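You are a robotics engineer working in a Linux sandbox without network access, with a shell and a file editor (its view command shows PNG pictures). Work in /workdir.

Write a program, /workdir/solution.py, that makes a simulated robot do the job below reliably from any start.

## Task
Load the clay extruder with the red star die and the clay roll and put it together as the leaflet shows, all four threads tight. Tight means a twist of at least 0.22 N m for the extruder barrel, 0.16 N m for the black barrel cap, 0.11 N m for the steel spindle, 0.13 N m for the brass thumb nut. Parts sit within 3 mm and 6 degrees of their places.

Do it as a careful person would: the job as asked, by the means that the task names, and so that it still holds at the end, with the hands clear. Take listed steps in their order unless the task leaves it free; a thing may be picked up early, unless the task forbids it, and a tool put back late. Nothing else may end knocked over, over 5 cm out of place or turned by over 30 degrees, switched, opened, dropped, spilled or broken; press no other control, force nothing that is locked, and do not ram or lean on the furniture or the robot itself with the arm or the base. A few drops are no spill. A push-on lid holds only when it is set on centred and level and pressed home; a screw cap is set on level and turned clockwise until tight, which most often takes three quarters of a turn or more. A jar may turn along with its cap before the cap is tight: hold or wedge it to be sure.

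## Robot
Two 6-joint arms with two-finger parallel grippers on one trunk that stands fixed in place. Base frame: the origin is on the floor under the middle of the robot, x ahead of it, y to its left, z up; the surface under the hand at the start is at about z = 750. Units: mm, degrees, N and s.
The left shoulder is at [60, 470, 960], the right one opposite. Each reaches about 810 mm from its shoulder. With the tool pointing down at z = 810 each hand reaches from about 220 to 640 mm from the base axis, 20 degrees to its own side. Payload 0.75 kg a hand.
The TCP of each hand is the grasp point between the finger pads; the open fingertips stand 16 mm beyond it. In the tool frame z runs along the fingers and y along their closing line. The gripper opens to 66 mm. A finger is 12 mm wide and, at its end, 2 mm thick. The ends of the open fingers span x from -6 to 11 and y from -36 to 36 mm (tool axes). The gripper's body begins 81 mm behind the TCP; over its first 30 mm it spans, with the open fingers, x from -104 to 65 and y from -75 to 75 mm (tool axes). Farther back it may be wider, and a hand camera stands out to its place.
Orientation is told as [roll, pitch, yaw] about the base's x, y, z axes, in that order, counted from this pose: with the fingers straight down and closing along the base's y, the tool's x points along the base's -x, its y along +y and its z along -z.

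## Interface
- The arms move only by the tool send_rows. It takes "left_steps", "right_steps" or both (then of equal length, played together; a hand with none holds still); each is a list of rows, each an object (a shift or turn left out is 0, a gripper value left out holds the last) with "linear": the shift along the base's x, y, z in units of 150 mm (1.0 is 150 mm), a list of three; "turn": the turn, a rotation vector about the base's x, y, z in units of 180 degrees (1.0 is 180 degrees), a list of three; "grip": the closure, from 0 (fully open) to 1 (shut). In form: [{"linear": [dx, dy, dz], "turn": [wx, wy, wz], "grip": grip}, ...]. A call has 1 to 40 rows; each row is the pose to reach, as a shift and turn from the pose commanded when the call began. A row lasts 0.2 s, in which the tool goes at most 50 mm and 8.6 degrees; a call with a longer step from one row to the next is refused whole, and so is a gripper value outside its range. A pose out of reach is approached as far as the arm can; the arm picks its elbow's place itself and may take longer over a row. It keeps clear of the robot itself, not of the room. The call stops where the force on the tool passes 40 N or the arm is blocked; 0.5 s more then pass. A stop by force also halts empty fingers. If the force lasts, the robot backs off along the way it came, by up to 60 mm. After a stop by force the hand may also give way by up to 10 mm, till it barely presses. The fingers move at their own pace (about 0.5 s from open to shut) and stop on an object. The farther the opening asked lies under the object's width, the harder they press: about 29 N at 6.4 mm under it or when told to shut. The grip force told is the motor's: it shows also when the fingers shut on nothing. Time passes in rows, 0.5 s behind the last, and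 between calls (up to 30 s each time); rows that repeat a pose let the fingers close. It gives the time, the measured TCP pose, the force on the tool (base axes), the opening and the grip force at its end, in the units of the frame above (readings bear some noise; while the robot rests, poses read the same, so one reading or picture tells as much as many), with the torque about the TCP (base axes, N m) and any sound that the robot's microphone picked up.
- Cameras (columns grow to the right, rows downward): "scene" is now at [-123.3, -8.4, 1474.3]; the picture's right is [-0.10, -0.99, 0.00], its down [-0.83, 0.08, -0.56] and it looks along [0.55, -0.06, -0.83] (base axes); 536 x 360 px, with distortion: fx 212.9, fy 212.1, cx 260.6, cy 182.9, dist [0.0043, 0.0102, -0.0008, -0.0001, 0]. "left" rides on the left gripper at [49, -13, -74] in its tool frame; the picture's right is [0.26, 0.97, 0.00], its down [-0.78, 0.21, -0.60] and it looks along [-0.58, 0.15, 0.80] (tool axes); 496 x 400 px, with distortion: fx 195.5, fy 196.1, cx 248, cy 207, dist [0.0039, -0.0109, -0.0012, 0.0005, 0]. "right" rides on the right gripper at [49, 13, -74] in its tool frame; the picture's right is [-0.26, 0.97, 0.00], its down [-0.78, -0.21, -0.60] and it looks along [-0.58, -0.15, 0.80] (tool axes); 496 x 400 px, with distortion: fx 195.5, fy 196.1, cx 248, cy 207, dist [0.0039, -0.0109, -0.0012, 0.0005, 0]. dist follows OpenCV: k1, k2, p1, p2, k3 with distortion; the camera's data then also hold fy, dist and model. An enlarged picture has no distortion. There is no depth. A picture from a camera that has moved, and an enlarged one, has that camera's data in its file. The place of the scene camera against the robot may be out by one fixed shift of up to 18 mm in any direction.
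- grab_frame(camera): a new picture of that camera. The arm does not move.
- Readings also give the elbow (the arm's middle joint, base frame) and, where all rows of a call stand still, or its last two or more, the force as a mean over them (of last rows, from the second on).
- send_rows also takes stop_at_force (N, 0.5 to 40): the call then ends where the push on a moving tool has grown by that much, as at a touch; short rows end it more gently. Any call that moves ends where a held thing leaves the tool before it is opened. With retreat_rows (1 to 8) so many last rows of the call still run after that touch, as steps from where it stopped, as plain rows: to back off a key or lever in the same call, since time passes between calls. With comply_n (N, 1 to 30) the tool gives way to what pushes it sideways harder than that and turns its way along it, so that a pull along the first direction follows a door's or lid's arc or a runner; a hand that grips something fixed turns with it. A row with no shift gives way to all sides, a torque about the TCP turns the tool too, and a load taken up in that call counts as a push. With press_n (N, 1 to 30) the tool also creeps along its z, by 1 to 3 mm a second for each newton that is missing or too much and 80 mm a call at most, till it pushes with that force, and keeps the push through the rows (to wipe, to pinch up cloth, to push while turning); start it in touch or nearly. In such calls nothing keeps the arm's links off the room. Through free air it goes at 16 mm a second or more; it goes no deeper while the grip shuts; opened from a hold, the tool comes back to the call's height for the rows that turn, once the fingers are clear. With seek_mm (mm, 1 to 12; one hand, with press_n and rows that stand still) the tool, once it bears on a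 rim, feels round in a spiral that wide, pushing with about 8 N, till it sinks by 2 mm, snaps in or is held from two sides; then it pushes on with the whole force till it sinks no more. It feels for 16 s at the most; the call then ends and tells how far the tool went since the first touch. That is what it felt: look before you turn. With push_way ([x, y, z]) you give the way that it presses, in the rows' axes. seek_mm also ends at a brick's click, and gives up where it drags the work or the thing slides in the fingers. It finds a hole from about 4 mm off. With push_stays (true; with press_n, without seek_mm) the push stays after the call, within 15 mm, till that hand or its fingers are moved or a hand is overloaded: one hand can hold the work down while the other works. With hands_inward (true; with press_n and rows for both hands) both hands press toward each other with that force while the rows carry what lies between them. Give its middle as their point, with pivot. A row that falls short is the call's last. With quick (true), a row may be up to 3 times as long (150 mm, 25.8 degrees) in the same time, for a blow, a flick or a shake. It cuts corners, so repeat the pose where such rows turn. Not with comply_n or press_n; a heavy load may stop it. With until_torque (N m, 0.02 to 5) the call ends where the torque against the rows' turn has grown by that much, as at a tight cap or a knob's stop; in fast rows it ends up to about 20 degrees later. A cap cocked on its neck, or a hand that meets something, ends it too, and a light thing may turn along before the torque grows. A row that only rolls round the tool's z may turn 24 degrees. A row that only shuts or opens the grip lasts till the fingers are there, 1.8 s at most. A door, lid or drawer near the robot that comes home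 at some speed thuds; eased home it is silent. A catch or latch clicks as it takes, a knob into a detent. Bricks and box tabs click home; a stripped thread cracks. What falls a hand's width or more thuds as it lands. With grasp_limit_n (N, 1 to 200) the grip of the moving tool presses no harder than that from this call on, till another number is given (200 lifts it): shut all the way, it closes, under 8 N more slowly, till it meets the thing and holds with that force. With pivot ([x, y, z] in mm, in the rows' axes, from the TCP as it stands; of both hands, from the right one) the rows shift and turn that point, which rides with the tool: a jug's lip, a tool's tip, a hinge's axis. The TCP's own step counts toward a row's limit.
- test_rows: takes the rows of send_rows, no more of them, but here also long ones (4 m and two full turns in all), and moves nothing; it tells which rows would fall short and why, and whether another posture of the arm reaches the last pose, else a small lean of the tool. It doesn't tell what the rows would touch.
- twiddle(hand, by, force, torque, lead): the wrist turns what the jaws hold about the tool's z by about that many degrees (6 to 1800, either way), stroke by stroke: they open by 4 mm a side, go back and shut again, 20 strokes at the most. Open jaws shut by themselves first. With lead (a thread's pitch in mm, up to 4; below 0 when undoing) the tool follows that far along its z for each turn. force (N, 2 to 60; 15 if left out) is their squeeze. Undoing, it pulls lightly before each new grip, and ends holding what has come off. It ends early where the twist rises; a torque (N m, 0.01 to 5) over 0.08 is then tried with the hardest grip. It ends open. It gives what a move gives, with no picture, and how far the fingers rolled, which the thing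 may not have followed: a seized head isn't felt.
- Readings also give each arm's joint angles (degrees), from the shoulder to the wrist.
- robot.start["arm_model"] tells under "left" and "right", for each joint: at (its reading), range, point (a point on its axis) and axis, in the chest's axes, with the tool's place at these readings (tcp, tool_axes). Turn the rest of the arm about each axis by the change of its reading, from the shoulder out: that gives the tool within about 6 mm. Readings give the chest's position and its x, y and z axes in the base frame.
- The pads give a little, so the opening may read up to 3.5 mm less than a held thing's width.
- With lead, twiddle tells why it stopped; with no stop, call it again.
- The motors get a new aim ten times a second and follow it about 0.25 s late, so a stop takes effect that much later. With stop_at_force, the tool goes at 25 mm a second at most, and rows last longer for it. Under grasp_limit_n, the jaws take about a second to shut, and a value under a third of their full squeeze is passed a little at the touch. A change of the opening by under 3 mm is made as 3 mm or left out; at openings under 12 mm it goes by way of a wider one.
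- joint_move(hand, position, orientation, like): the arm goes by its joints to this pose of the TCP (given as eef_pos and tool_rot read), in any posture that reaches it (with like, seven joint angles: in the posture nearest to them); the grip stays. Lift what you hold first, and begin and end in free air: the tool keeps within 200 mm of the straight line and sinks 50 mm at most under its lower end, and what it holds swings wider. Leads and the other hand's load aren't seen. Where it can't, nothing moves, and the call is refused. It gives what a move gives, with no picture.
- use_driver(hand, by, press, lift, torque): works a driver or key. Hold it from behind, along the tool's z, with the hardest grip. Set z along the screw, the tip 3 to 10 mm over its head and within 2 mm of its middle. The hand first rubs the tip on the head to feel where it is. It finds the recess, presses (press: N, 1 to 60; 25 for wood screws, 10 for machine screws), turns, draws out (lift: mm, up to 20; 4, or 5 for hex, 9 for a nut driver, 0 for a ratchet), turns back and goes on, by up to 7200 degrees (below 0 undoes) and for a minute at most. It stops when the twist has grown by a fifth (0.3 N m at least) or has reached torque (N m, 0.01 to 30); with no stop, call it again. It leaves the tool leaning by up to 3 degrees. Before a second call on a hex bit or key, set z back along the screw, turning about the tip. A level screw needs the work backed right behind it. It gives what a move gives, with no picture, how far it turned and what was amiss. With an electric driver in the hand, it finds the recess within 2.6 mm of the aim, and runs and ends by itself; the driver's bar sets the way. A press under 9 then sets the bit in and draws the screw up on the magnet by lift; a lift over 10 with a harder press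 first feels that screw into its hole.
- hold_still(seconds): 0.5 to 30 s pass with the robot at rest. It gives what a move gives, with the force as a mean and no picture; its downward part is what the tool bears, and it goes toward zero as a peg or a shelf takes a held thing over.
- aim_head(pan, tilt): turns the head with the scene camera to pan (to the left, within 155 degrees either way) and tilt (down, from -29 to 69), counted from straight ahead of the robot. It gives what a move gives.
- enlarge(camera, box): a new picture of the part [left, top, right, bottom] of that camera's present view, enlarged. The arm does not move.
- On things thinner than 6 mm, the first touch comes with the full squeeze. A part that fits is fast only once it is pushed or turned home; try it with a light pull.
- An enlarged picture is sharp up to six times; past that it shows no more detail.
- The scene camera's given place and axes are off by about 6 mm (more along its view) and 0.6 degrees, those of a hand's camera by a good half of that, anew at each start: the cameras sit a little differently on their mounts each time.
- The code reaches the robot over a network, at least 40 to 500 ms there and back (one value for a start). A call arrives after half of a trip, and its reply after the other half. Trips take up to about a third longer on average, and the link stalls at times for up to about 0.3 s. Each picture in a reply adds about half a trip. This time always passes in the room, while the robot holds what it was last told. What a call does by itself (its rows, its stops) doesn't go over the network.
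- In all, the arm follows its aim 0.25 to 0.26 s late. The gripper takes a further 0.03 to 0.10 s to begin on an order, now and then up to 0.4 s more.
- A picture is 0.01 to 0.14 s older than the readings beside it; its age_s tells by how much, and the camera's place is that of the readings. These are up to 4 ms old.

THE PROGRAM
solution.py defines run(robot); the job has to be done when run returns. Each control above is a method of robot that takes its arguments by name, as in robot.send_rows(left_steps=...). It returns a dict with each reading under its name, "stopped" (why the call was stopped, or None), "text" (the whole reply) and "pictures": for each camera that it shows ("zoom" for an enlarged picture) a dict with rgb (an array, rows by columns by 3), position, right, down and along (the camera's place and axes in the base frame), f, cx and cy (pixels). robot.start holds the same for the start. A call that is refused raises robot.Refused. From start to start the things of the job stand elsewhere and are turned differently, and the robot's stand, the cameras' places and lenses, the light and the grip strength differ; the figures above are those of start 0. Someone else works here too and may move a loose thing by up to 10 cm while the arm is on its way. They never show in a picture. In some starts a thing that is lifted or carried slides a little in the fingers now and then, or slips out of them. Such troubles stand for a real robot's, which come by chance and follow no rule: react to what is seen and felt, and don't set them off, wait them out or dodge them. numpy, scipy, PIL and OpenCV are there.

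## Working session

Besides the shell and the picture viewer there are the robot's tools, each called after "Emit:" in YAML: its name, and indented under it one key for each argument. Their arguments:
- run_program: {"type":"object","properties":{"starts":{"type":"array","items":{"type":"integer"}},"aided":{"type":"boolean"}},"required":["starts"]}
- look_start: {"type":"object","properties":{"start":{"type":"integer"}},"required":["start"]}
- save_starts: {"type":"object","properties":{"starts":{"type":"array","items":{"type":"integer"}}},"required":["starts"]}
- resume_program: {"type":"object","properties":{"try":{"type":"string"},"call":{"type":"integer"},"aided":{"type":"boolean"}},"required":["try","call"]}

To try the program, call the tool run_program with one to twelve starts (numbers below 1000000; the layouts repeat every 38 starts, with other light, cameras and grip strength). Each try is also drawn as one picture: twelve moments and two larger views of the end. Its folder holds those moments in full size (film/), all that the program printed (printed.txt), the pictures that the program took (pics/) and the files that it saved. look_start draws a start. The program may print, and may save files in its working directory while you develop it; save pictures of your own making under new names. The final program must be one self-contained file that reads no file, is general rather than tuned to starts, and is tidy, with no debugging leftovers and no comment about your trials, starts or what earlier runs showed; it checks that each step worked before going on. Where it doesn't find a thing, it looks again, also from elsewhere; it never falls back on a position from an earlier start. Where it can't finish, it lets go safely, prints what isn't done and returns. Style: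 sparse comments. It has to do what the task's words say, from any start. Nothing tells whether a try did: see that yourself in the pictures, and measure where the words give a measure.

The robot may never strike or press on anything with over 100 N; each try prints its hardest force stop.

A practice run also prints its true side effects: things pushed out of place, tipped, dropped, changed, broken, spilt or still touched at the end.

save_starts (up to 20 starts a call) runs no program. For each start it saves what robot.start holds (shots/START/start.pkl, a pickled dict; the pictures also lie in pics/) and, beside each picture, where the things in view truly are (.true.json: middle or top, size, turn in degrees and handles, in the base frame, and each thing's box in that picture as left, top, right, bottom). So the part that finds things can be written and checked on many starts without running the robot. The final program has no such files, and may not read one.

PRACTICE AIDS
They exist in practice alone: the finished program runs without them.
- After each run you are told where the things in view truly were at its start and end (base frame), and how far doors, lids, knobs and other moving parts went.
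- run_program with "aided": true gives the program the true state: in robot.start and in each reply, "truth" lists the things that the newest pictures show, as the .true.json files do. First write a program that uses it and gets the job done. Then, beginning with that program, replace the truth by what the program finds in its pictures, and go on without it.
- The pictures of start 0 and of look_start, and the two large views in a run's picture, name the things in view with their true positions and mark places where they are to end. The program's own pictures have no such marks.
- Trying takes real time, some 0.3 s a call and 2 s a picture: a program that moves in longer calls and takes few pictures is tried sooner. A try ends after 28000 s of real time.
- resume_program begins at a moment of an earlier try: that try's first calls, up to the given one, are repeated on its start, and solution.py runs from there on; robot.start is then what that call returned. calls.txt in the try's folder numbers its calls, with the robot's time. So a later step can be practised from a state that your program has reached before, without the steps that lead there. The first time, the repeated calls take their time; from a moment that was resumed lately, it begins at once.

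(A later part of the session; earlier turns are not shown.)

```bash
cd /workdir/runs; for d in 046_*; do echo "== $d"; awk '/SAVED cap$/,/SAVED spindle/' $d/log.txt | grep "strokes\|TROUBLE" | cut -c1-60; awk '/SAVED cap$/,/SAVED spindle/' $d/log.txt | grep " stroke " | tail -6 | cut -c1-120; done
```

```text
== 046_start127
509|689 strokes left -40 3.93 120 [ 52.25  37.82  57.7  -39.
539|811 stroke -20.0 29.1 0.26 0.05 [ 1.19  1.4  -0.57] T(0,0) z165-236 yaw-104 tilt0
541|812 stroke -30.0 28.8 0.5 0.29 [ 1.4   0.97 -0.39] T(0,0) z165-236 yaw-104 tilt0
543|814 stroke -40.0 28.8 0.3 0.08 [ 1.47  2.29 -0.23] T(0,0) z165-236 yaw-104 tilt0
545|816 stroke -50.0 29.1 0.56 0.35 [ 1.81  0.79 -0.28] T(0,0) z165-236 yaw-105 tilt0
547|823 stroke -115.0 29.1 0.16 -0.05 [-0.24  1.72 -0.61] T(0,0) z165-236 yaw-104 tilt0
549|829 stroke -180.0 29.1 0.13 -0.08 [-0.26  1.8  -0.99] T(0,0) z165-236 yaw-105 tilt0
== 046_start130
563|796 strokes left -90 5.78 90 [ 55.3   57.89  51.3   78.9
616|973 TROUBLE the spindle is not where it should be screw/
628|980 strokes left -52 5.62 70 [ 52.07  49.86  41.36 -43.1
652|1018 stroke -80.0 29.2 0.41 0.23 [ 1.12 -0.73  0.04] T(0,0) z165-236 yaw158 tilt0
654|1019 stroke -90.0 29.4 0.31 0.13 [ 0.58 -0.72 -0.24] T(0,0) z165-236 yaw158 tilt0
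656|1021 stroke -100.0 29.0 0.3 0.12 [-0.27  0.12 -0.22] T(1,0) z165-236 yaw158 tilt0
658|1022 stroke -110.0 29.0 0.24 0.06 [ 0.36 -0.37  0.13] T(1,0) z165-236 yaw158 tilt0
660|1029 stroke -175.0 29.4 0.26 0.08 [ 0.64 -0.27  1.52] T(0,0) z165-236 yaw157 tilt0
662|1036 stroke -240.0 29.4 0.28 0.1 [0.69 0.15 1.16] T(1,0) z165-236 yaw157 tilt0
== 046_start41
490|636 strokes left -28 3.57 120 [ 47.39  31.23  64.77 -26.
518|756 stroke 0.0 28.6 0.34 0.15 [-0.75  0.48  0.31] T(0,0) z165-236 yaw-121 tilt0
520|757 stroke -10.0 28.8 0.25 0.06 [-0.37 -0.04  0.56] T(0,0) z165-236 yaw-121 tilt0
522|759 stroke -20.0 28.9 0.42 0.23 [-0.54  0.79  0.27] T(0,0) z165-236 yaw-121 tilt0
524|760 stroke -30.0 29.2 0.31 0.12 [-0.44  1.24  0.12] T(0,0) z165-236 yaw-121 tilt0
526|767 stroke -95.0 28.6 0.32 0.13 [-0.62  0.56 -0.01] T(0,0) z165-236 yaw-121 tilt0
528|774 stroke -160.0 28.8 0.35 0.16 [ 0.19 -0.25  0.46] T(0,0) z165-236 yaw-121 tilt0
== 046_start48
543|794 TROUBLE the right arm: stopped (right hand): the hel
618|912 strokes right -28 4.27 90 [ 36.11  38.13  52.76  22.
624|922 TROUBLE the spindle is not where it should be screw/
636|930 strokes right -40 4.42 90 [ 33.04  32.8   66.58  36.
640|943 TROUBLE the spindle is not where it should be screw/
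652|951 strokes right -90 4.95 120 [ 22.95  50.23  66.99 -86
657|969 TROUBLE the spindle is not where it should be screw/
670|980 strokes right -28 5.26 90 [ 35.58  39.87  49.66  23.
674|994 TROUBLE the spindle is not where it should be screw/
686|1002 strokes right -40 5.42 90 [ 33.04  32.8   66.59  36
690|1015 TROUBLE the spindle is not where it should be screw
702|1023 strokes left -52 5.63 70 [ 59.93  50.11  40.95 -42.
706|1037 TROUBLE the spindle is not where it should be screw
718|1045 strokes left -90 5.71 90 [ 65.57  57.44  52.24  79.
723|1061 TROUBLE the spindle is not where it should be screw
735|1068 strokes right -90 5.95 120 [ 22.95  50.23  66.98 -8
740|1087 TROUBLE the spindle is not where it should be screw
== 046_start49
580|863 strokes right 0 2.62 120 [ 20.33   8.62  94.79   0.0
613|999 TROUBLE the spindle is not between the fingers screw
625|1006 strokes right 15 2.94 120 [ 26.73  14.57  87.56 -12
634|1029 stroke -40.0 29.1 0.4 0.29 [ 0.58  1.24 -0.45] T(0,0) z165-236 yaw-159 tilt0
636|1031 stroke -50.0 29.1 0.29 0.18 [ 0.09  0.15 -0.55] T(0,0) z165-236 yaw-159 tilt0
638|1033 stroke -60.0 28.8 0.39 0.28 [-0.45 -0.74 -0.64] T(0,0) z165-236 yaw-159 tilt0
640|1035 stroke -70.0 29.1 0.3 0.19 [ 0.   -0.28 -1.12] T(0,0) z165-236 yaw-159 tilt0
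642|1038 stroke -135.0 29.4 0.33 0.22 [ 0.23 -0.42 -1.52] T(0,0) z165-236 yaw-159 tilt0
644|1046 stroke -200.0 29.1 0.25 0.14 [ 0.19 -0.02 -0.73] T(0,0) z165-236 yaw-159 tilt0
== 046_start76
492|668 strokes left -40 4.43 90 [ 55.84  37.37  58.13 -35.9
524|801 stroke 0.44 28.9 0.38 0.21 [-0.45  1.13 -0.37] T(0,0) z165-236 yaw-83 tilt0
526|802 stroke -9.56 29.1 0.41 0.24 [ 0.44  0.88 -0.22] T(0,0) z165-236 yaw-89 tilt0
528|804 stroke -19.56 29.0 0.21 0.04 [ 1.    0.92 -0.44] T(0,0) z165-236 yaw-89 tilt0
530|806 stroke -29.56 28.7 0.5 0.33 [-0.03  2.5  -0.13] T(0,0) z165-236 yaw-89 tilt0
532|812 stroke -94.56 28.9 0.4 0.23 [ 0.88  1.36 -0.01] T(0,0) z165-236 yaw-89 tilt0
534|818 stroke -159.56 28.9 0.36 0.19 [ 0.87  1.83 -0.06] T(0,0) z165-236 yaw-89 tilt0
== 046_start82
493|728 strokes left -40 4.45 90 [ 55.2   39.12  55.61 -35.6
524|865 stroke -2.46 28.8 0.32 0.14 [-0.5   0.58  0.55] T(0,0) z165-236 yaw-116 tilt0
526|867 stroke -12.46 28.6 0.44 0.26 [-0.27  0.88  0.25] T(0,0) z165-236 yaw-121 tilt0
528|869 stroke -22.46 28.6 0.37 0.19 [0.   1.07 0.25] T(0,0) z165-236 yaw-121 tilt0
530|871 stroke -32.46 29.0 0.5 0.32 [0.04 1.5  0.35] T(0,0) z165-236 yaw-121 tilt0
532|878 stroke -97.46 28.8 0.53 0.35 [-0.13  1.14  0.9 ] T(0,0) z165-236 yaw-121 tilt0
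534|884 stroke -162.46 28.8 0.55 0.37 [-0.02  0.75  0.38] T(0,0) z165-236 yaw-121 tilt0
== 046_start85
513|920 strokes left -40 4.52 90 [ 47.95  40.54  52.94 -34.6
544|1070 stroke -2.18 28.7 0.33 0.13 [-0.17 -0.96  1.13] T(0,0) z165-236 yaw-103 tilt0
546|1072 stroke -12.18 28.7 0.42 0.22 [-0.96 -0.1   0.87] T(0,0) z165-236 yaw-103 tilt0
548|1075 stroke -22.18 29.0 0.48 0.28 [-0.31 -1.27  0.79] T(0,0) z165-236 yaw-103 tilt0
550|1078 stroke -32.18 29.0 0.28 0.08 [-0.55 -0.31  0.84] T(0,0) z165-236 yaw-103 tilt0
552|1085 stroke -97.18 29.0 0.35 0.15 [-0.81 -0.54 -0.43] T(0,0) z165-236 yaw-103 tilt0
554|1093 stroke -162.18 29.0 0.37 0.17 [-0.79 -0.34 -0.17] T(0,0) z165-236 yaw-103 tilt0
== 046_start91
491|677 strokes left -40 4.57 90 [ 47.76  41.54  50.79 -34.3
523|818 stroke -2.15 28.9 0.55 0.37 [-1.21 -0.15 -1.21] T(0,0) z165-236 yaw-153 tilt0
525|820 stroke -12.15 28.5 0.33 0.15 [-1.27 -0.22 -1.  ] T(0,0) z165-236 yaw-154 tilt0
527|821 stroke -22.15 28.9 0.57 0.39 [-1.08  0.1  -1.03] T(0,0) z165-236 yaw-154 tilt0
529|823 stroke -32.15 29.2 0.4 0.22 [-0.56 -0.64 -0.89] T(0,0) z165-236 yaw-154 tilt0
531|830 stroke -97.15 28.9 0.48 0.3 [-0.58 -0.67  0.  ] T(0,0) z165-236 yaw-154 tilt0
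533|837 stroke -162.15 28.9 0.48 0.3 [-0.88  0.15  0.5 ] T(0,0) z165-236 yaw-154 tilt0
== 046_start92
547|1008 strokes left -90 5.76 90 [ 53.62  57.82  51.41  78.
585|1172 stroke -22.03 28.8 0.22 0.02 [0.13 0.17 0.02] T(0,0) z165-236 yaw109 tilt0
587|1174 stroke -32.03 29.0 0.43 0.22 [-0.07  0.96 -0.19] T(0,0) z165-236 yaw109 tilt0
589|1177 stroke -42.03 29.2 0.38 0.18 [ 0.03  0.53 -0.19] T(0,0) z165-236 yaw109 tilt0
591|1179 stroke -52.03 28.8 0.38 0.18 [ 0.6   0.51 -0.35] T(0,0) z165-236 yaw109 tilt0
593|1188 stroke -117.03 28.8 0.36 0.15 [ 0.35  0.07 -0.69] T(0,0) z165-236 yaw108 tilt0
595|1196 stroke -182.03 28.8 0.36 0.15 [-0.28  0.94 -0.81] T(0,0) z165-236 yaw108 tilt0
```

```bash
cd /workdir/runs; grep -n -B7 -A1 "not between" 046_start49/log.txt | cut -c1-200; cat ../dev/src/10_robot.py
```

```text
265-600|976 stroke 45.17 28.8 0.12 0.01 [ 0.52 -0.67  1.79] 
266-602|983 stroke 20.0 29.4 0.11 0.0 [ 0.55 -0.26 -2.6 ] T(0,0) z165-236 yaw-121 tilt0
267-604|984 stroke 10.0 29.4 0.15 0.04 [ 0.46 -0.08 -2.27] T(0,0) z165-236 yaw-131 tilt0
268-606|986 stroke 0.0 29.4 0.2 0.09 [ 0.46 -0.12 -2.34] T(0,0) z165-236 yaw-141 tilt0
269-608|988 stroke -10.0 29.1 0.21 0.1 [ 0.37 -0.15 -2.25] T(0,0) z165-236 yaw-147 tilt0
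270-610|990 stroke -20.0 28.8 0.29 0.18 [ 0.18 -0.36 -2.24] T(0,0) z165-236 yaw-152 tilt0
271-612|992 stroke -30.0 28.8 0.4 0.29 [ 0.47 -0.29 -2.26] T(0,0) z165-236 yaw-159 tilt0
272:613|999 TROUBLE the spindle is not between the fingers screw Trouble
273-survey sta0.88 die1.23 nut1.23 die1.19 bar1.15 sli1.07
--
358-795|1348 stroke 20.0 25.6 0.11 -0.01 [ 0.35 -0.35  0.94] T(0,0) z225-238 yaw-2 tilt0
359-797|1350 stroke 10.0 25.6 0.13 0.01 [ 0.57 -0.27  0.87] T(0,0) z225-238 yaw-12 tilt0
360-799|1352 stroke 0.0 25.6 0.24 0.12 [ 0.48 -0.3   0.69] T(0,0) z225-238 yaw-19 tilt0
361-801|1354 stroke -10.0 25.9 0.34 0.22 [-0.72 -0.82  0.43] T(0,0) z225-238 yaw-23 tilt0
362-803|1355 stroke -20.0 25.6 0.34 0.22 [-2.32 -1.03  0.4 ] T(0,0) z225-238 yaw-23 tilt0
363-805|1357 stroke -30.0 25.0 0.16 0.04 [-4.12 -0.84  0.27] T(1,0) z225-238 yaw-24 tilt0
364-807|1359 stroke -40.0 23.7 0.33 0.21 [-5.14  0.31  0.49] T(1,0) z225-238 yaw-24 tilt0
365:808|1366 TROUBLE the thumb nut is not between the fingers screw Trouble
366-survey sta0.88 die1.23 die1.18 sli1.05


# ---------------------------------------------------------------- robot

class Link:
    """Passes calls to the robot and keeps the newest readings."""

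    def __init__(self, robot):
        self.robot = robot
        self.state = dict(robot.start)

    def call(self, name, **arguments):
        try:
            reply = getattr(self.robot, name)(**arguments)
        except self.robot.Refused as refusal:
            raise Trouble(f"{name} was refused: {refusal}") from refusal
        self.state.update(reply)
        return reply

    def shoot(self, camera, box=None):
        if box is None:
            return self.call("grab_frame", camera=camera)["pictures"][camera]
        return self.call("enlarge", camera=camera, box=[int(v) for v in box])["pictures"]["zoom"]


class View:
    """A picture with its lens and its place."""

    def __init__(self, shot):
        self.rgb = np.ascontiguousarray(shot["rgb"][..., :3])
        self.size = np.array(self.rgb.shape[1::-1])
        self.focal = np.array([shot["f"], shot.get("fy", shot["f"])], float)
        self.centre = np.array([shot["cx"], shot["cy"]], float)
        self.dist = shot.get("dist")
        u, _, v = np.linalg.svd(np.stack([shot["right"], shot["down"], shot["along"]], 1))
        self.told = pose(shot["position"])
        self.told[:3, :3] = u @ v
        self.pose = self.told

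    @property
    def eye(self):
        return self.pose[:3, 3]

    def project(self, points):
        d = (np.asarray(points, float) - self.eye) @ self.pose[:3, :3]
        xy = d[..., :2] / np.maximum(d[..., 2:], 1e-3)
        if self.dist is not None:
            k1, k2, p1, p2, k3 = self.dist
            x, y = np.moveaxis(np.clip(xy, -3, 3), -1, 0)
            r = x * x + y * y
            gain = r * (k1 + r * (k2 + r * k3))
            bent = np.stack([x * gain + 2 * p1 * x * y + p2 * (r + 2 * x * x),
                             y * gain + 2 * p2 * x * y + p1 * (r + 2 * y * y)], -1)
            xy = xy + bent * (r < 4)[..., None]
        return xy * self.focal + self.centre

    def ray(self, uv):
        """The way that a pixel looks, leaving distortion aside."""
        return self.pose[:3, :3] @ np.r_[(uv - self.centre) / self.focal, 1]

    def margin(self, uv):
        return np.minimum(uv, self.size - 1 - uv).min(-1)

    def sample(self, uv, image=None):
        grid = np.clip(uv, -9, 9999).astype(np.float32)
        image = self.rgb if image is None else image
        return cv2.remap(image, grid[..., 0], grid[..., 1], cv2.INTER_LINEAR, borderMode=cv2.BORDER_REPLICATE)


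class Camera:
    """Wide and enlarged pictures of one camera."""

    def __init__(self, link, name):
        self.link, self.name = link, name
        self.lens = View(link.robot.start["pictures"][name])

    def wide(self):
        self.lens = View(self.link.shoot(self.name))
        self.lens.pose = self.camera_now()
        return copy.copy(self.lens)

    def close_up(self, points, most=6.0):
        """An enlarged picture that takes in these points, or None if they are out of view."""
        self.lens.pose = self.camera_now()
        uv, size = self.lens.project(points), self.lens.size
        low, high = np.clip(uv.min(0), 0, size), np.clip(uv.max(0), 0, size)
        if (high - low).min() < 2:
            return None
        half = size / 2 * np.clip(((high - low) / size).max(), 1 / most, 0.8)
        middle = np.clip((low + high) / 2, half, size - half)
        view = View(self.link.shoot(self.name, np.r_[middle - half, middle + half]))
        view.pose = self.camera_now()
        return view


class Head(Camera):
    def __init__(self, link):
        super().__init__(link, "scene")
        self.correction = np.eye(4)

    def camera_now(self):
        return self.correction @ self.lens.told


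class Arm(Camera):
    """One arm with its camera. Poses and joint angles are true ones: the readings plus fitted errors."""

    LEAST_STEP = np.array([0.04, 0.06, 0.08, 0.03, 0.03, 0.1])
    FRICTION = np.array([0.25, 0.27, 0.17, 0.08, 0.08, 0.15])
    ERROR_SPREAD = np.array([2, 1, 1, 4, 4, 4, 0.4, 0.4, 0.4, 4, 4, 4, 12, 12, 5, 0.8])
    OPEN = 66.0

    def __init__(self, link, name):
        super().__init__(link, name)
        self.side = 1 if name == "left" else -1
        self.mount = inv(self.told_pose()) @ self.lens.told
        self.errors = np.zeros(16)
        self.sightings = []
        self.slack, self.bias = np.zeros(6), np.zeros(6)
        self.aim = self.told_pose()
        self.held = None
        self.home = inverse(self.side, shift(300, 470 * self.side, 1040) @ TOOL_DOWN)[0]
        self.trail = [self.home]

    def reading(self, what):
        return np.array(self.link.state[f"{self.name}_{what}"], float)

    def told_pose(self):
        T = pose(self.reading("eef_pos"))
        T[:3, :3] = Rotation.from_euler("xyz", self.reading("tool_rot"), degrees=True).as_matrix()
        return T @ TOOL_DOWN

    def told_joints(self):
        near = np.delete(self.reading("joint angles"), 2)
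        q = nearest_posture(self.side, self.told_pose(), near)
        return near if np.isnan(q).any() else q

    @property
    def joints(self):
        return self.told_joints() + self.errors[:6]

    @property
    def tool(self):
        return self.tool_at(self.joints)

    @property
    def width(self):
        return float(self.reading("gripper_width"))

    @property
    def parked(self):
        return np.abs(self.joints - self.home).max() < 8

    @property
    def carried(self):
        """The pose of what the hand holds."""
        return self.tool @ inv(self.held.tool)

    def load(self):
        """Points of what the hand holds, in the tool frame."""
        if self.held is None:
            return None
        shape = self.held.kind.shape
        return carry(inv(self.held.tool), np.r_[shape.corners, shape.edges[::4, :3]])

    def base(self, errors=None):
        errors = self.errors if errors is None else errors
        return nudged(np.eye(4), errors[12:15], (0, 0, errors[15]), about=shoulder(self.side))

    def tool_at(self, q):
        return self.base() @ forward(self.side, q)

    def postures(self, T):
        return inverse(self.side, inv(self.base()) @ T)

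    def posture_near(self, T, near):
        return nearest_posture(self.side, inv(self.base()) @ T, near)

    def camera_at(self, told_joints, errors):
        tool = self.base(errors) @ forward(self.side, told_joints + errors[:6])
        return tool @ nudged(self.mount, errors[9:12], errors[6:9])

    def camera_now(self):
        return self.camera_at(self.told_joints(), self.errors)

    def learn(self, seen, weight):
        """Fits joint offsets, camera mount and base shift to the places where the camera found itself."""
        self.sightings.append((self.told_joints(), seen, weight))
        joints, places, weights = (np.array(column) for column in zip(*self.sightings))

        def misfit(errors):
            T = self.camera_at(joints, errors)
            turn = Rotation.from_matrix(places[:, :3, :3] @ T[:, :3, :3].transpose(0, 2, 1))
            gap = np.c_[turn.as_rotvec(degrees=True), places[:, :3, 3] - T[:, :3, 3]]
            return np.r_[np.einsum("nij,nj->ni", weights, gap).ravel(), errors / self.ERROR_SPREAD]

        self.errors = least_squares(misfit, self.errors, loss="soft_l1", f_scale=2.0).x

    def command(self, told, slack):
        """The joint commands under which the arm rests there, each joint led by its friction."""
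        sag = droop(self.side, told)
        return told - sag + (self.FRICTION + 0.37 * np.abs(sag)) * slack + self.bias

    def strain(self):
        """How far each joint's command lies beyond the one that would just hold it where it is."""
        told = self.told_joints()
        return np.nan_to_num(nearest_posture(self.side, self.aim, told) - self.command(told, self.slack))

    def follow(self, path, **options):
        """Plays joint waypoints; a plain number among them is an opening for the fingers."""
        at, slack, last = self.told_joints(), np.zeros(6), self.aim
        rows = []
        for q in path:
            if np.isscalar(q):
                rows += [(last, {"grip": float(np.clip(1 - q / self.OPEN, 0, 1))})] * 2
                continue
            q = q - self.errors[:6]
            moves = np.abs(q - at) > self.LEAST_STEP
            slack, at = np.where(moves, np.sign(q - at), slack), np.where(moves, q, at)
            T = forward(self.side, self.command(at, slack))
            gap, turn = T[:3, 3] - last[:3, 3], turn_between(last, T)
            count = int(max(norm(gap) / 45, norm(turn) / 8.4)) + 1
            rows += [(nudged(last, gap * k / count, turn * k / count), {}) for k in range(1, count + 1)]
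            last, self.slack = T, slack
        for batch in np.array_split(np.arange(len(rows)), (len(rows) + 39) // 40):
            origin, self.aim = self.aim, rows[batch[-1]][0]
            steps = [{"linear": list((T - origin)[:3, 3] / 150), "turn": list(turn_between(origin, T) / 180), **grip}
                     for T, grip in (rows[k] for k in batch)]
            self.check(self.link.call("send_rows", **{f"{self.name}_steps": steps}, **options))

    def check(self, reply):
        if reply["stopped"]:
            self.aim, self.slack = forward(self.side, self.command(self.told_joints(), 0)), np.zeros(6)
            raise Trouble(f"the {self.name} arm: {reply['stopped']}")

    def relax(self):
        """Stops pushing on whatever the hand touches."""
        self.follow([self.joints] * 2)

    def line_path(self, T, q, step, about=None):
        """Joint waypoints that carry a point of the tool straight to where pose T puts it."""
        here = self.tool_at(q)
        about = np.zeros(3) if about is None else about
        start = carry(here, about)
        gap, turn = carry(T, about) - start, turn_between(here, T)
        count = int(np.ceil(max(norm(gap) / step, norm(turn) / 5, 1)))
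        path = []
        for part in np.arange(1, count + 1) / count:
            q = self.posture_near(nudged(here, gap * part, turn * part, start), q)
            if np.isnan(q).any():
                raise Trouble(f"the {self.name} arm cannot reach that far")
            path.append(q)
        return path

    def line(self, T, step=20.0):
        self.follow(self.line_path(T, self.joints, step))

    def trace(self, poses):
        """Goes through poses close to the present one, a row for each."""
        self.follow([self.line_path(T, self.joints, 99)[-1] for T in poses])

    def settle(self, T, within, tip=(0, 0, 0), upright=0.2):
        """Brings a point of the tool to its place by as few joints as will do; the height counts less."""
        scale = np.diag([1, 1, upright])
        for _ in range(5):
            q = self.joints

            def gap(joints):
                now = self.tool_at(joints)
                return np.r_[scale @ (carry(T, tip) - carry(now, tip)), 0.7 * turn_between(now, T)]

            left = gap(q)
            if norm(left) < within:
                break
            J = np.array([left - gap(q + 0.1 * d) for d in np.eye(6)]).T / 0.1
            for free in ([3, 4, 5], [0, 3, 4, 5], [0, 2, 3, 4, 5], [0, 1, 2, 3, 4, 5]):
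                A = J[:, free]
                step = np.zeros(6)
                step[free] = np.linalg.solve(A.T @ A + 0.01 * np.eye(len(free)), A.T @ left)
                if norm(left - J @ step) < 0.7 * within:
                    break
            count = int(np.ceil(max(norm(left[:3]) / 15, norm(left[3:]) / 3)))
            path = [q + step * k / count for k in range(1, count + 1)]
            self.follow(path + path[-1:])
            note("   settle", left[:3], step, self.joints - q, self.bias)
            self.bias = np.clip(self.bias + 0.3 * self.strain() * np.abs(self.slack), -0.8, 0.8)
        return norm(scale @ (carry(T, tip) - carry(self.tool, tip)))

    def swing(self, q, halvings=4):
        """Goes to a posture by the joints, in pieces if need be."""
        start, told = self.told_joints(), q - self.errors[:6]
        where = forward(self.side, np.linspace(start, told, 13))[:, :3, 3]
        bulge = norm(where - np.linspace(where[0], where[-1], 13)).max()
        if not halvings or (bulge < 170 and where[:, 2].min() > where[[0, -1], 2].min() - 35):
            slack = np.where(np.abs(told - start) > 0.5, np.sign(told - start), 0)
            self.bias *= 0.7
            T = forward(self.side, self.command(told, slack)) @ TOOL_DOWN
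            try:
                reply = self.link.call(
                    "joint_move", hand=self.name, position=list(T[:3, 3]), like=list(np.insert(told, 2, 0.0)),
                    orientation=list(Rotation.from_matrix(T[:3, :3]).as_euler("xyz", degrees=True)))
            except Trouble:
                if not halvings:
                    raise
            else:
                self.slack, self.aim = slack, T @ TOOL_DOWN
                return self.check(reply)
        between = (self.joints + q) / 2
        between[4] = np.copysign(max(abs(between[4]), 8), between[4])
        self.swing(between, halvings - 1)
        self.swing(q, halvings - 1)

    def grip(self, width, **options):
        self.follow([width], **options)

    def rest(self, seconds=0.5):
        self.check(self.link.call("hold_still", seconds=seconds))
```

```bash
cd /workdir/runs; sed -n 366,392p 046_start49/log.txt | cut -c1-160; cat /tmp/tq4.py; cat 046_start49/printed.txt; ls 046_start49/*.txt; tail -5 046_start49/log.txt | cut -c1-400
```

```text
survey sta0.88 die1.23 die1.18 sli1.05
820|1373 fallen? thumb nut 0.34
820|1373 strokes right 15 2.97 120 [ 26.91  13.64  83.6  -12.24  91.41 -54.52] [14.1  14.15 82.87 11.81 92.27 51.54]
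824|1384 look v94 thumb nut 0.91 [0. 0. 0.] [0.5 0.1 0. ]
827|1390    settle [-0.29 -1.77 -3.99] [-0.1   0.    1.31 -0.21 -1.2   0.04] [-0.02 -0.04  1.56 -0.11 -1.66 -0.04] [-0.   -0.    0.04 -0.   -0.04 -0.  ]
829|1393 stroke -50.0 25.6 0.25 0.13 [-0.14  0.59  0.49] T(0,0) z225-238 yaw-33 tilt0
831|1395 stroke -60.0 25.9 0.37 0.25 [-0.28  0.6   0.16] T(0,0) z225-238 yaw-34 tilt0
833|1397 stroke -70.0 26.2 0.28 0.16 [-0.16  0.17 -0.12] T(0,0) z225-238 yaw-34 tilt0
835|1398 stroke -80.0 25.9 0.3 0.18 [-0.26  0.1  -0.3 ] T(0,0) z225-238 yaw-34 tilt0
837|1402 stroke -145.0 25.9 0.37 0.25 [ 0.24  0.06 -0.88] T(0,0) z225-238 yaw-34 tilt0
839|1409 stroke -210.0 25.9 0.37 0.25 [-1.97 -0.54 -0.71] T(0,0) z225-238 yaw-34 tilt0
841|1416 stroke -275.0 25.9 0.34 0.22 [-0.39  0.17 -0.57] T(0,0) z225-238 yaw-35 tilt0
843|1422 stroke -340.0 25.9 0.34 0.22 [-0.5   0.16 -0.39] T(0,0) z225-238 yaw-35 tilt0
survey sta0.87 die1.23 die1.18 sli1.05
857|1431 look v96 thumb nut 0.94 [0. 0. 0.] [-0.7  0.2  0.2]
858|1431 inspect thumb nut 0.94 [ 0.61 -0.49  0.22] 0.0 T(0,0) z225-238 yaw-35 tilt0
858|1431 SAVED nut
859|1431 look v97 stand 0.81 [-0.   0.   0.2] [ 0.  -0.3 -0. ]
859|1431 absent catch slide 0.0051536337
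survey sta0.87 die1.23 die1.18 sli1.06
867|1431 plan catch slide 6.53 4.22 right -40 [-51.84   0.    22.91] None
871|1447 look v99 stand 0.79 [0.  0.  0.1] [0.4 1.1 0.4]
871|1447 stop 0.5912223
876|1455 look v100 catch slide 0.97 [0.1 0.  2.6] [1.5 0.6 0.4]
878|1458    settle [-1.14  1.1  -1.27] [ 0.26  0.    0.98  0.81 -1.59 -0.86] [-0.02  0.11  0.54  0.57 -1.2  -0.89] [-0.   -0.   -0.01 -0.01  0.02 -0.  ]
879|1459    settle [-2.58  1.03 -0.62] [ 0.    0.    0.    0.71  0.66 -0.28] [ 0.04 -0.07  0.07  0.52  0.52 -0.35] [ 0.08 -0.    0.13  0.07 -0.1   0.01]
881|1462    settle [-0.25  0.88 -1.02] [ 0.29  0.    0.   -0.58 -0.57  0.59] [ 0.23  0.04 -0.07 -0.53 -0.5   0.35] [ 0.08 -0.    0.13  0.13 -0.06  0.03]
import glob,re,numpy as np,sys
w=lambda a,p=360:(a+p/2)%p-p/2
rows=[]
for d in sorted(sum([glob.glob(f'/workdir/runs/{p}_start*') for p in sys.argv[1:]],[])):
    L=open(d+'/log.txt').read().split('\n')
    g=max(float(l.split()[3]) for l in L if re.match(r'\S+ shut ',l))
    Y=lambda l:int(re.search(r'yaw(-?\d+)',l)[1]) if 'yaw' in l else np.nan
    def ins(p):
        i=[i for i,l in enumerate(L) if re.search(p,l)][-1]; return Y([l for l in L[:i] if ' rest ' in l][-1]),Y(L[i]),[l for l in L[:i] if ' strokes ' in l][-1].split()[3]
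    try: b=ins(r'inspect barrel \d'); c=ins('inspect barrel cap'); s=ins('inspect spindle'); n=ins('inspect thumb')
    except IndexError: continue
    E=[l for l in L if ' END ' in l][-1]; e=re.findall(r'unseen|T\(\S+ z\S+ yaw-?\d+',E); e=[Y(x) for x in e]
    db=w(b[1]-e[1])
    rows.append((g,d[14:],f'barrel({b[2]}) own {w(b[0]-b[1]):.0f} end {w(b[0]-e[1]):.0f} | cap({c[2]}) abs {w(c[0]-e[4]):.0f} rel {w(c[0]-e[4])-db:.0f} later {w(c[1]-e[4]):.0f} | spindle({s[2]}) own {w(s[0]-s[1]):.0f} end {w(s[0]-e[5]):.0f} | nut({n[2]}) {w(n[0]-e[7]):.0f}'))
for r in sorted(rows): print(*r)
Setback: the piston is not where it was.
Setback: the spindle is not between the fingers.
Setback: the thumb nut is not between the fingers.
The extruder is loaded and put together.
046_start49/calls.txt
046_start49/log.txt
046_start49/printed.txt
survey sta0.79 die1.25 die1.19
933|1523 look v104 stand 0.72 [-0.   0.   0.5] [-0.2 -0.3 -0. ]
934|1523 inspect catch slide 0.9690792 [-0.5   0.01 -0.  ] 1.5 T(-3,14) z12-28 yaw10 tilt0
934|1523 SAVED slide
943|1523 END T(0,0) z66-84 yaw-48 tilt0 T(0,0) z62-155 yaw-133 tilt0 T(-1,0) z84-140 yaw56 tilt0 T(-1,0) z140-164 yaw79 tilt0 T(0,0) z143-183 yaw-123 tilt0 T(0,0) z165-236 yaw-160 tilt0 T(0,0) z213-225 yaw-158 tilt0 T(0,0) z225-238 yaw-35 tilt0 T(-3,14) z12-28 yaw10 tilt0
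```

```bash
cd /workdir/runs; grep -l crack */log.txt; for d in 044_start132 044_start87 045_start132 045_start87; do echo "== $d"; grep "shut" $d/log.txt | tail -1;  awk '/SAVED bar$/,/SAVED nut/' $d/log.txt | grep -v "settle\|look\|survey\|down" | tail -32 | cut -c1-110; done
```

```text
== 044_start132
701|936 shut 25.8 32.9
919|1398 X short 10 19.2 0.0 0.01 [-132.0, -115.0, 64.0, 104.0, -90.0]
922|1400 X short 10 18.9 -0.02 -0.01 [-142.0, -125.0, 54.0, 104.0, -90.0]
925|1402 X short 10 18.7 -0.05 -0.05 [-152.0, -135.0, 45.0, 104.0, -90.0]
928|1405 X short 10 19.0 -0.01 -0.19 [-162.0, -145.0, 35.0, 104.0, -90.0]
931|1407 X short 10 19.1 0.04 -0.05 [-171.0, -155.0, 25.0, 104.0, -90.0]
934|1409 X short 10 19.4 -0.06 -0.02 [179.0, -165.0, 15.0, 104.0, -90.0]
939|1416 X short 10 18.5 -0.02 0.0 [169.0, -174.0, 5.0, 104.0, -90.0]
942|1418 X short 10 18.5 -0.01 -0.07 [159.0, 176.0, -5.0, 104.0, -90.0]
945|1421 X short 10 18.8 -0.07 -0.04 [149.0, 166.0, -15.0, 104.0, -90.0]
948|1423 X short 10 18.7 -0.07 -0.07 [139.0, 156.0, -25.0, 104.0, -90.0]
951|1425 X short 10 18.6 -0.05 -0.02 [129.0, 146.0, -34.0, 104.0, -90.0]
954|1427 X short 10 18.5 -0.05 0.01 [119.0, 136.0, -45.0, 104.0, -90.0]
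959|1434 X short 10 18.2 0.01 0.03 [110.0, 126.0, -54.0, 104.0, -90.0]
962|1436 X short 10 18.3 -0.02 0.01 [100.0, 116.0, -64.0, 104.0, -90.0]
965|1439 X short 10 19.0 -0.03 -0.04 [89.0, 106.0, -74.0, 104.0, -90.0]
968|1441 X short 10 18.7 0.04 0.02 [80.0, 97.0, -83.0, 104.0, -90.0]
971|1443 X short 10 18.4 0.08 0.11 [72.0, 89.0, -91.0, 104.0, -90.0]
974|1445 X short 10 18.1 0.15 0.08 [72.0, 89.0, -91.0, 104.0, -90.0]
979|1453 X long 60 19.2 0.1 0.08 [65.0, 82.0, -98.0, 104.0, -90.0]
984|1461 X long 60 19.6 0.09 0.06 [65.0, 82.0, -98.0, 104.0, -90.0]
989|1469 X long 60 20.1 0.06 0.11 [65.0, 82.0, -98.0, 104.0, -90.0]
994|1478 X long 60 19.6 0.1 0.1 [65.0, 82.0, -98.0, 104.0, -90.0]
999|1486 X long 60 19.3 0.07 0.08 [65.0, 82.0, -98.0, 104.0, -90.0]
1004|1492 X undo -20 4.7 -0.28 -0.3 [65.0, 82.0, -98.0, 104.0, -90.0]
1009|1500 X undo -20 5.7 -0.31 -0.3 [65.0, 82.0, -98.0, 104.0, -90.0]
1014|1506 X undo -20 9.1 -0.35 -0.32 [65.0, 82.0, -98.0, 104.0, -90.0]
1019|1513 X undo -20 12.5 -0.41 -0.34 [65.0, 83.0, -98.0, 104.0, -90.0]
1024|1519 X undo -20 16.2 -0.41 -0.33 [67.0, 85.0, -96.0, 104.0, -90.0]
1029|1526 X undo -20 19.2 -0.3 -0.28 [86.0, 103.0, -77.0, 104.0, -90.0]
1034|1533 X undo -20 18.4 -0.27 -0.27 [106.0, 123.0, -57.0, 104.0, -90.0]
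1039|1540 X undo -20 25.9 -0.3 -0.29 [125.0, 142.0, -39.0, 104.0, -90.0]
1044|1545 X undo -20 33.6 -0.25 -0.31 [144.0, 161.0, -19.0, 104.0, -90.0]
== 044_start87
743|966 shut 25.9 33.0
950|1381 X short 10 19.5 0.01 -0.02 [124.0, 13.0, -77.0, -151.0, -169.0]
953|1383 X short 10 19.0 0.05 -0.01 [114.0, 4.0, -87.0, -151.0, -169.0]
956|1385 X short 10 19.3 -0.01 -0.05 [104.0, -7.0, -97.0, -151.0, -169.0]
959|1387 X short 10 19.3 0.04 0.04 [95.0, -16.0, -107.0, -151.0, -169.0]
962|1390 X short 10 19.2 0.01 0.04 [85.0, -26.0, -117.0, -151.0, -169.0]
965|1392 X short 10 18.8 0.02 -0.01 [74.0, -36.0, -127.0, -151.0, -169.0]
970|1398 X short 10 19.0 0.0 -0.03 [64.0, -46.0, -137.0, -151.0, -169.0]
973|1401 X short 10 18.6 0.05 0.04 [55.0, -56.0, -147.0, -151.0, -169.0]
976|1403 X short 10 18.7 0.04 0.01 [45.0, -66.0, -157.0, -151.0, -169.0]
979|1405 X short 10 18.8 -0.04 0.0 [34.0, -76.0, -167.0, -151.0, -169.0]
982|1407 X short 10 18.9 0.0 -0.02 [25.0, -86.0, -177.0, -151.0, -169.0]
985|1409 X short 10 19.2 0.04 0.04 [15.0, -96.0, 173.0, -151.0, -169.0]
990|1416 X short 10 18.9 -0.04 -0.01 [5.0, -106.0, 163.0, -151.0, -169.0]
993|1418 X short 10 19.4 0.0 0.04 [-5.0, -115.0, 154.0, -151.0, -169.0]
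996|1420 X short 10 19.3 0.0 0.02 [-15.0, -126.0, 144.0, -151.0, -169.0]
999|1423 X short 10 19.1 0.17 0.08 [-24.0, -135.0, 134.0, -151.0, -169.0]
1002|1425 X short 10 19.0 0.14 0.13 [-29.0, -140.0, 129.0, -151.0, -169.0]
1005|1427 X short 10 19.6 0.24 0.16 [-37.0, -147.0, 122.0, -151.0, -169.0]
1010|1435 X long 60 17.5 0.18 0.12 [-41.0, -152.0, 118.0, -151.0, -170.0]
1015|1444 X long 60 20.1 0.16 0.13 [-42.0, -152.0, 118.0, -151.0, -170.0]
1020|1453 X long 60 19.6 0.16 0.09 [-42.0, -152.0, 118.0, -151.0, -170.0]
1025|1461 X long 60 17.3 0.11 0.06 [-42.0, -152.0, 118.0, -151.0, -170.0]
1030|1470 X long 60 19.5 0.01 -0.03 [-43.0, -152.0, 118.0, -151.0, -170.0]
1035|1476 X undo -20 2.7 -0.22 -0.23 [-42.0, -152.0, 118.0, -151.0, -170.0]
1040|1483 X undo -20 6.1 -0.26 -0.23 [-42.0, -151.0, 118.0, -151.0, -170.0]
1045|1490 X undo -20 8.0 -0.36 -0.25 [-42.0, -151.0, 118.0, -151.0, -170.0]
1050|1496 X undo -20 11.6 -0.34 -0.28 [-41.0, -151.0, 118.0, -151.0, -170.0]
1055|1503 X undo -20 13.4 -0.34 -0.33 [-41.0, -151.0, 119.0, -151.0, -170.0]
1060|1509 X undo -20 19.5 -0.38 -0.32 [-25.0, -135.0, 134.0, -151.0, -170.0]
1065|1515 X undo -20 17.8 -0.25 -0.21 [-10.0, -120.0, 149.0, -151.0, -170.0]
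1070|1521 X undo -20 24.6 -0.24 -0.22 [10.0, -100.0, 169.0, -151.0, -170.0]
1075|1527 X undo -20 33.3 -0.25 -0.23 [29.0, -81.0, -172.0, -151.0, -170.0]
== 045_start132
164|188 shut 35.4 32.9
== 045_start87
200|232 shut 35.3 33.0
```

```bash
cd /workdir/dev; cat ed.py; cat hooks.py t15.py; grep -h "absent" ../runs/04[0-6]_*/log.txt ../runs/039_*/log.txt | awk '{k=$3; if (NF>4) k=$3 $4; v=$NF; if (v>m[k]) m[k]=v; n[k]++} END {for (k in m) print k, m[k], n[k]}'
```

```text
def edit(p,*pairs):
    p='/workdir/dev/src/'+p; s=open(p).read()
    for a,b in pairs:
        if isinstance(a,tuple):
            i=s.index(a[0]); j=s.index(a[1],i) if a[1] else len(s); s=s[:i]+b+s[j:]
        else:
            assert s.count(a)==1,(p,a,s.count(a)); s=s.replace(a,b)
    open(p,'w').write(s)
import pickle, time, os
np.set_printoptions(precision=2,suppress=True,linewidth=200)
_LOG=open('log.txt','w')
def log(*a):
    print(*[round(x,2) if isinstance(x,float) else x for x in a],file=_LOG,flush=True)
_call=Link.call
def _c(self,name,**k):
    self.count=getattr(self,'count',0)+1
    r=_call(self,name,**k)
    if 'truth' in r:
        self.truth=getattr(self,'truth',{t['name']:t for t in self.robot.start.get('truth',[])}); self.truth.update({t['name']:t for t in r['truth']})
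    if r.get('stopped') or name in('twiddle',): log('   #',self.count,name,'stopped:',r.get('stopped'))
    extra=[l for l in r['text'].split('\n') if not l.startswith(('left_','right_','chest','head','time_s','taken')) and 'times;' not in l and 'stops so far' not in l and not l.startswith('stopped') and 'joints allow' not in l]
    if extra: log('   #',self.count,name,extra)
    return r
Link.call=_c
def _gs(self):
    d=dict(self.__dict__); d.pop('robot'); d['state']={k:v for k,v in d['state'].items() if k!='pictures'}; return d
Link.__getstate__=_gs
class _P(pickle.Pickler):
    def persistent_id(self,o):
        if isinstance(o,(Kind,Solid)): return next((n for n,v in globals().items() if v is o and n.isupper()),None)
        return o.__name__ if isinstance(o,type) and globals().get(o.__name__) is o else None
    def reducer_override(self,o):
        t=type(o)
        if not isinstance(o,(type,tuple)) and globals().get(t.__name__) is t and t.__module__==__name__:
            st=o.__getstate__(); return (object.__new__,(t,),st)
        return NotImplemented
def dump(o,n):
    with open(n,'wb') as f: _P(f).dump(o)
def load(n):
    u=type('U',(pickle.Unpickler,),{'persistent_load':lambda s,i:globals()[i]})(open(n,'rb')); return u.load()
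def resume(robot,f):
    st=load(f); link=st[0]; link.robot=robot; link.state.update(robot.start); link.count=getattr(link,'count',0)
    return st
def truth_pose(link,board,name):
    b=link.truth['extruder ware board']; t=link.truth[name]
    W=board.frame@inv(pose([b['centre'][0],b['centre'][1],760],(0,0,b['yaw']+90)))
    return W@pose(t['centre'],(0,0,t['yaw']))
def overlay(view,items,scale=1,screens=()):
    im=cv2.resize(view.rgb,None,fx=scale,fy=scale,interpolation=cv2.INTER_CUBIC)
    for k,(shape,T) in enumerate(items):
        uv=drawn(shape,T,view,screens)[1]
        for p in (uv+.5)*scale-.5: cv2.circle(im,(int(p[0]*16),int(p[1]*16)),18,[(0,255,255),(255,0,255),(0,255,0)][k%3],-1,cv2.LINE_AA,4)
    return im
import traceback
_note=note
def note(*a):
    if a[0]=='TROUBLE': a=a+('/'.join(f"{f.name}" for f in traceback.extract_tb(a[1].__traceback__)[2:]),type(a[1]).__name__)
    _note(*a)
_init,_finish,_ready=Job.__init__,Job.finish,Job.get_ready
def _i(self,robot): JOB[0]=self; _init(self,robot)
def _f(self,step):
    note('absent',step.kind,self.seen_in_place(step)[0])
    _finish(self,step); save(self,step.kind.name.split()[-1])
def _g(self): _ready(self); save(self,'start')
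Job.__init__,Job.finish,Job.get_ready=_i,_f,_g
_run=run
def run(robot):
    _run(robot); h=JOB[0]; note('END',*[truth(h,s.kind) for s in STEPS])
spindle 0.42 34
barrel 0.45 36
redstar 0.01 36
catchslide 0.31683755 31
barrelcap 0.36 34
piston  34
clayroll 0.28 34
thumbnut 0.55 33
handlebar 0.57 33
```

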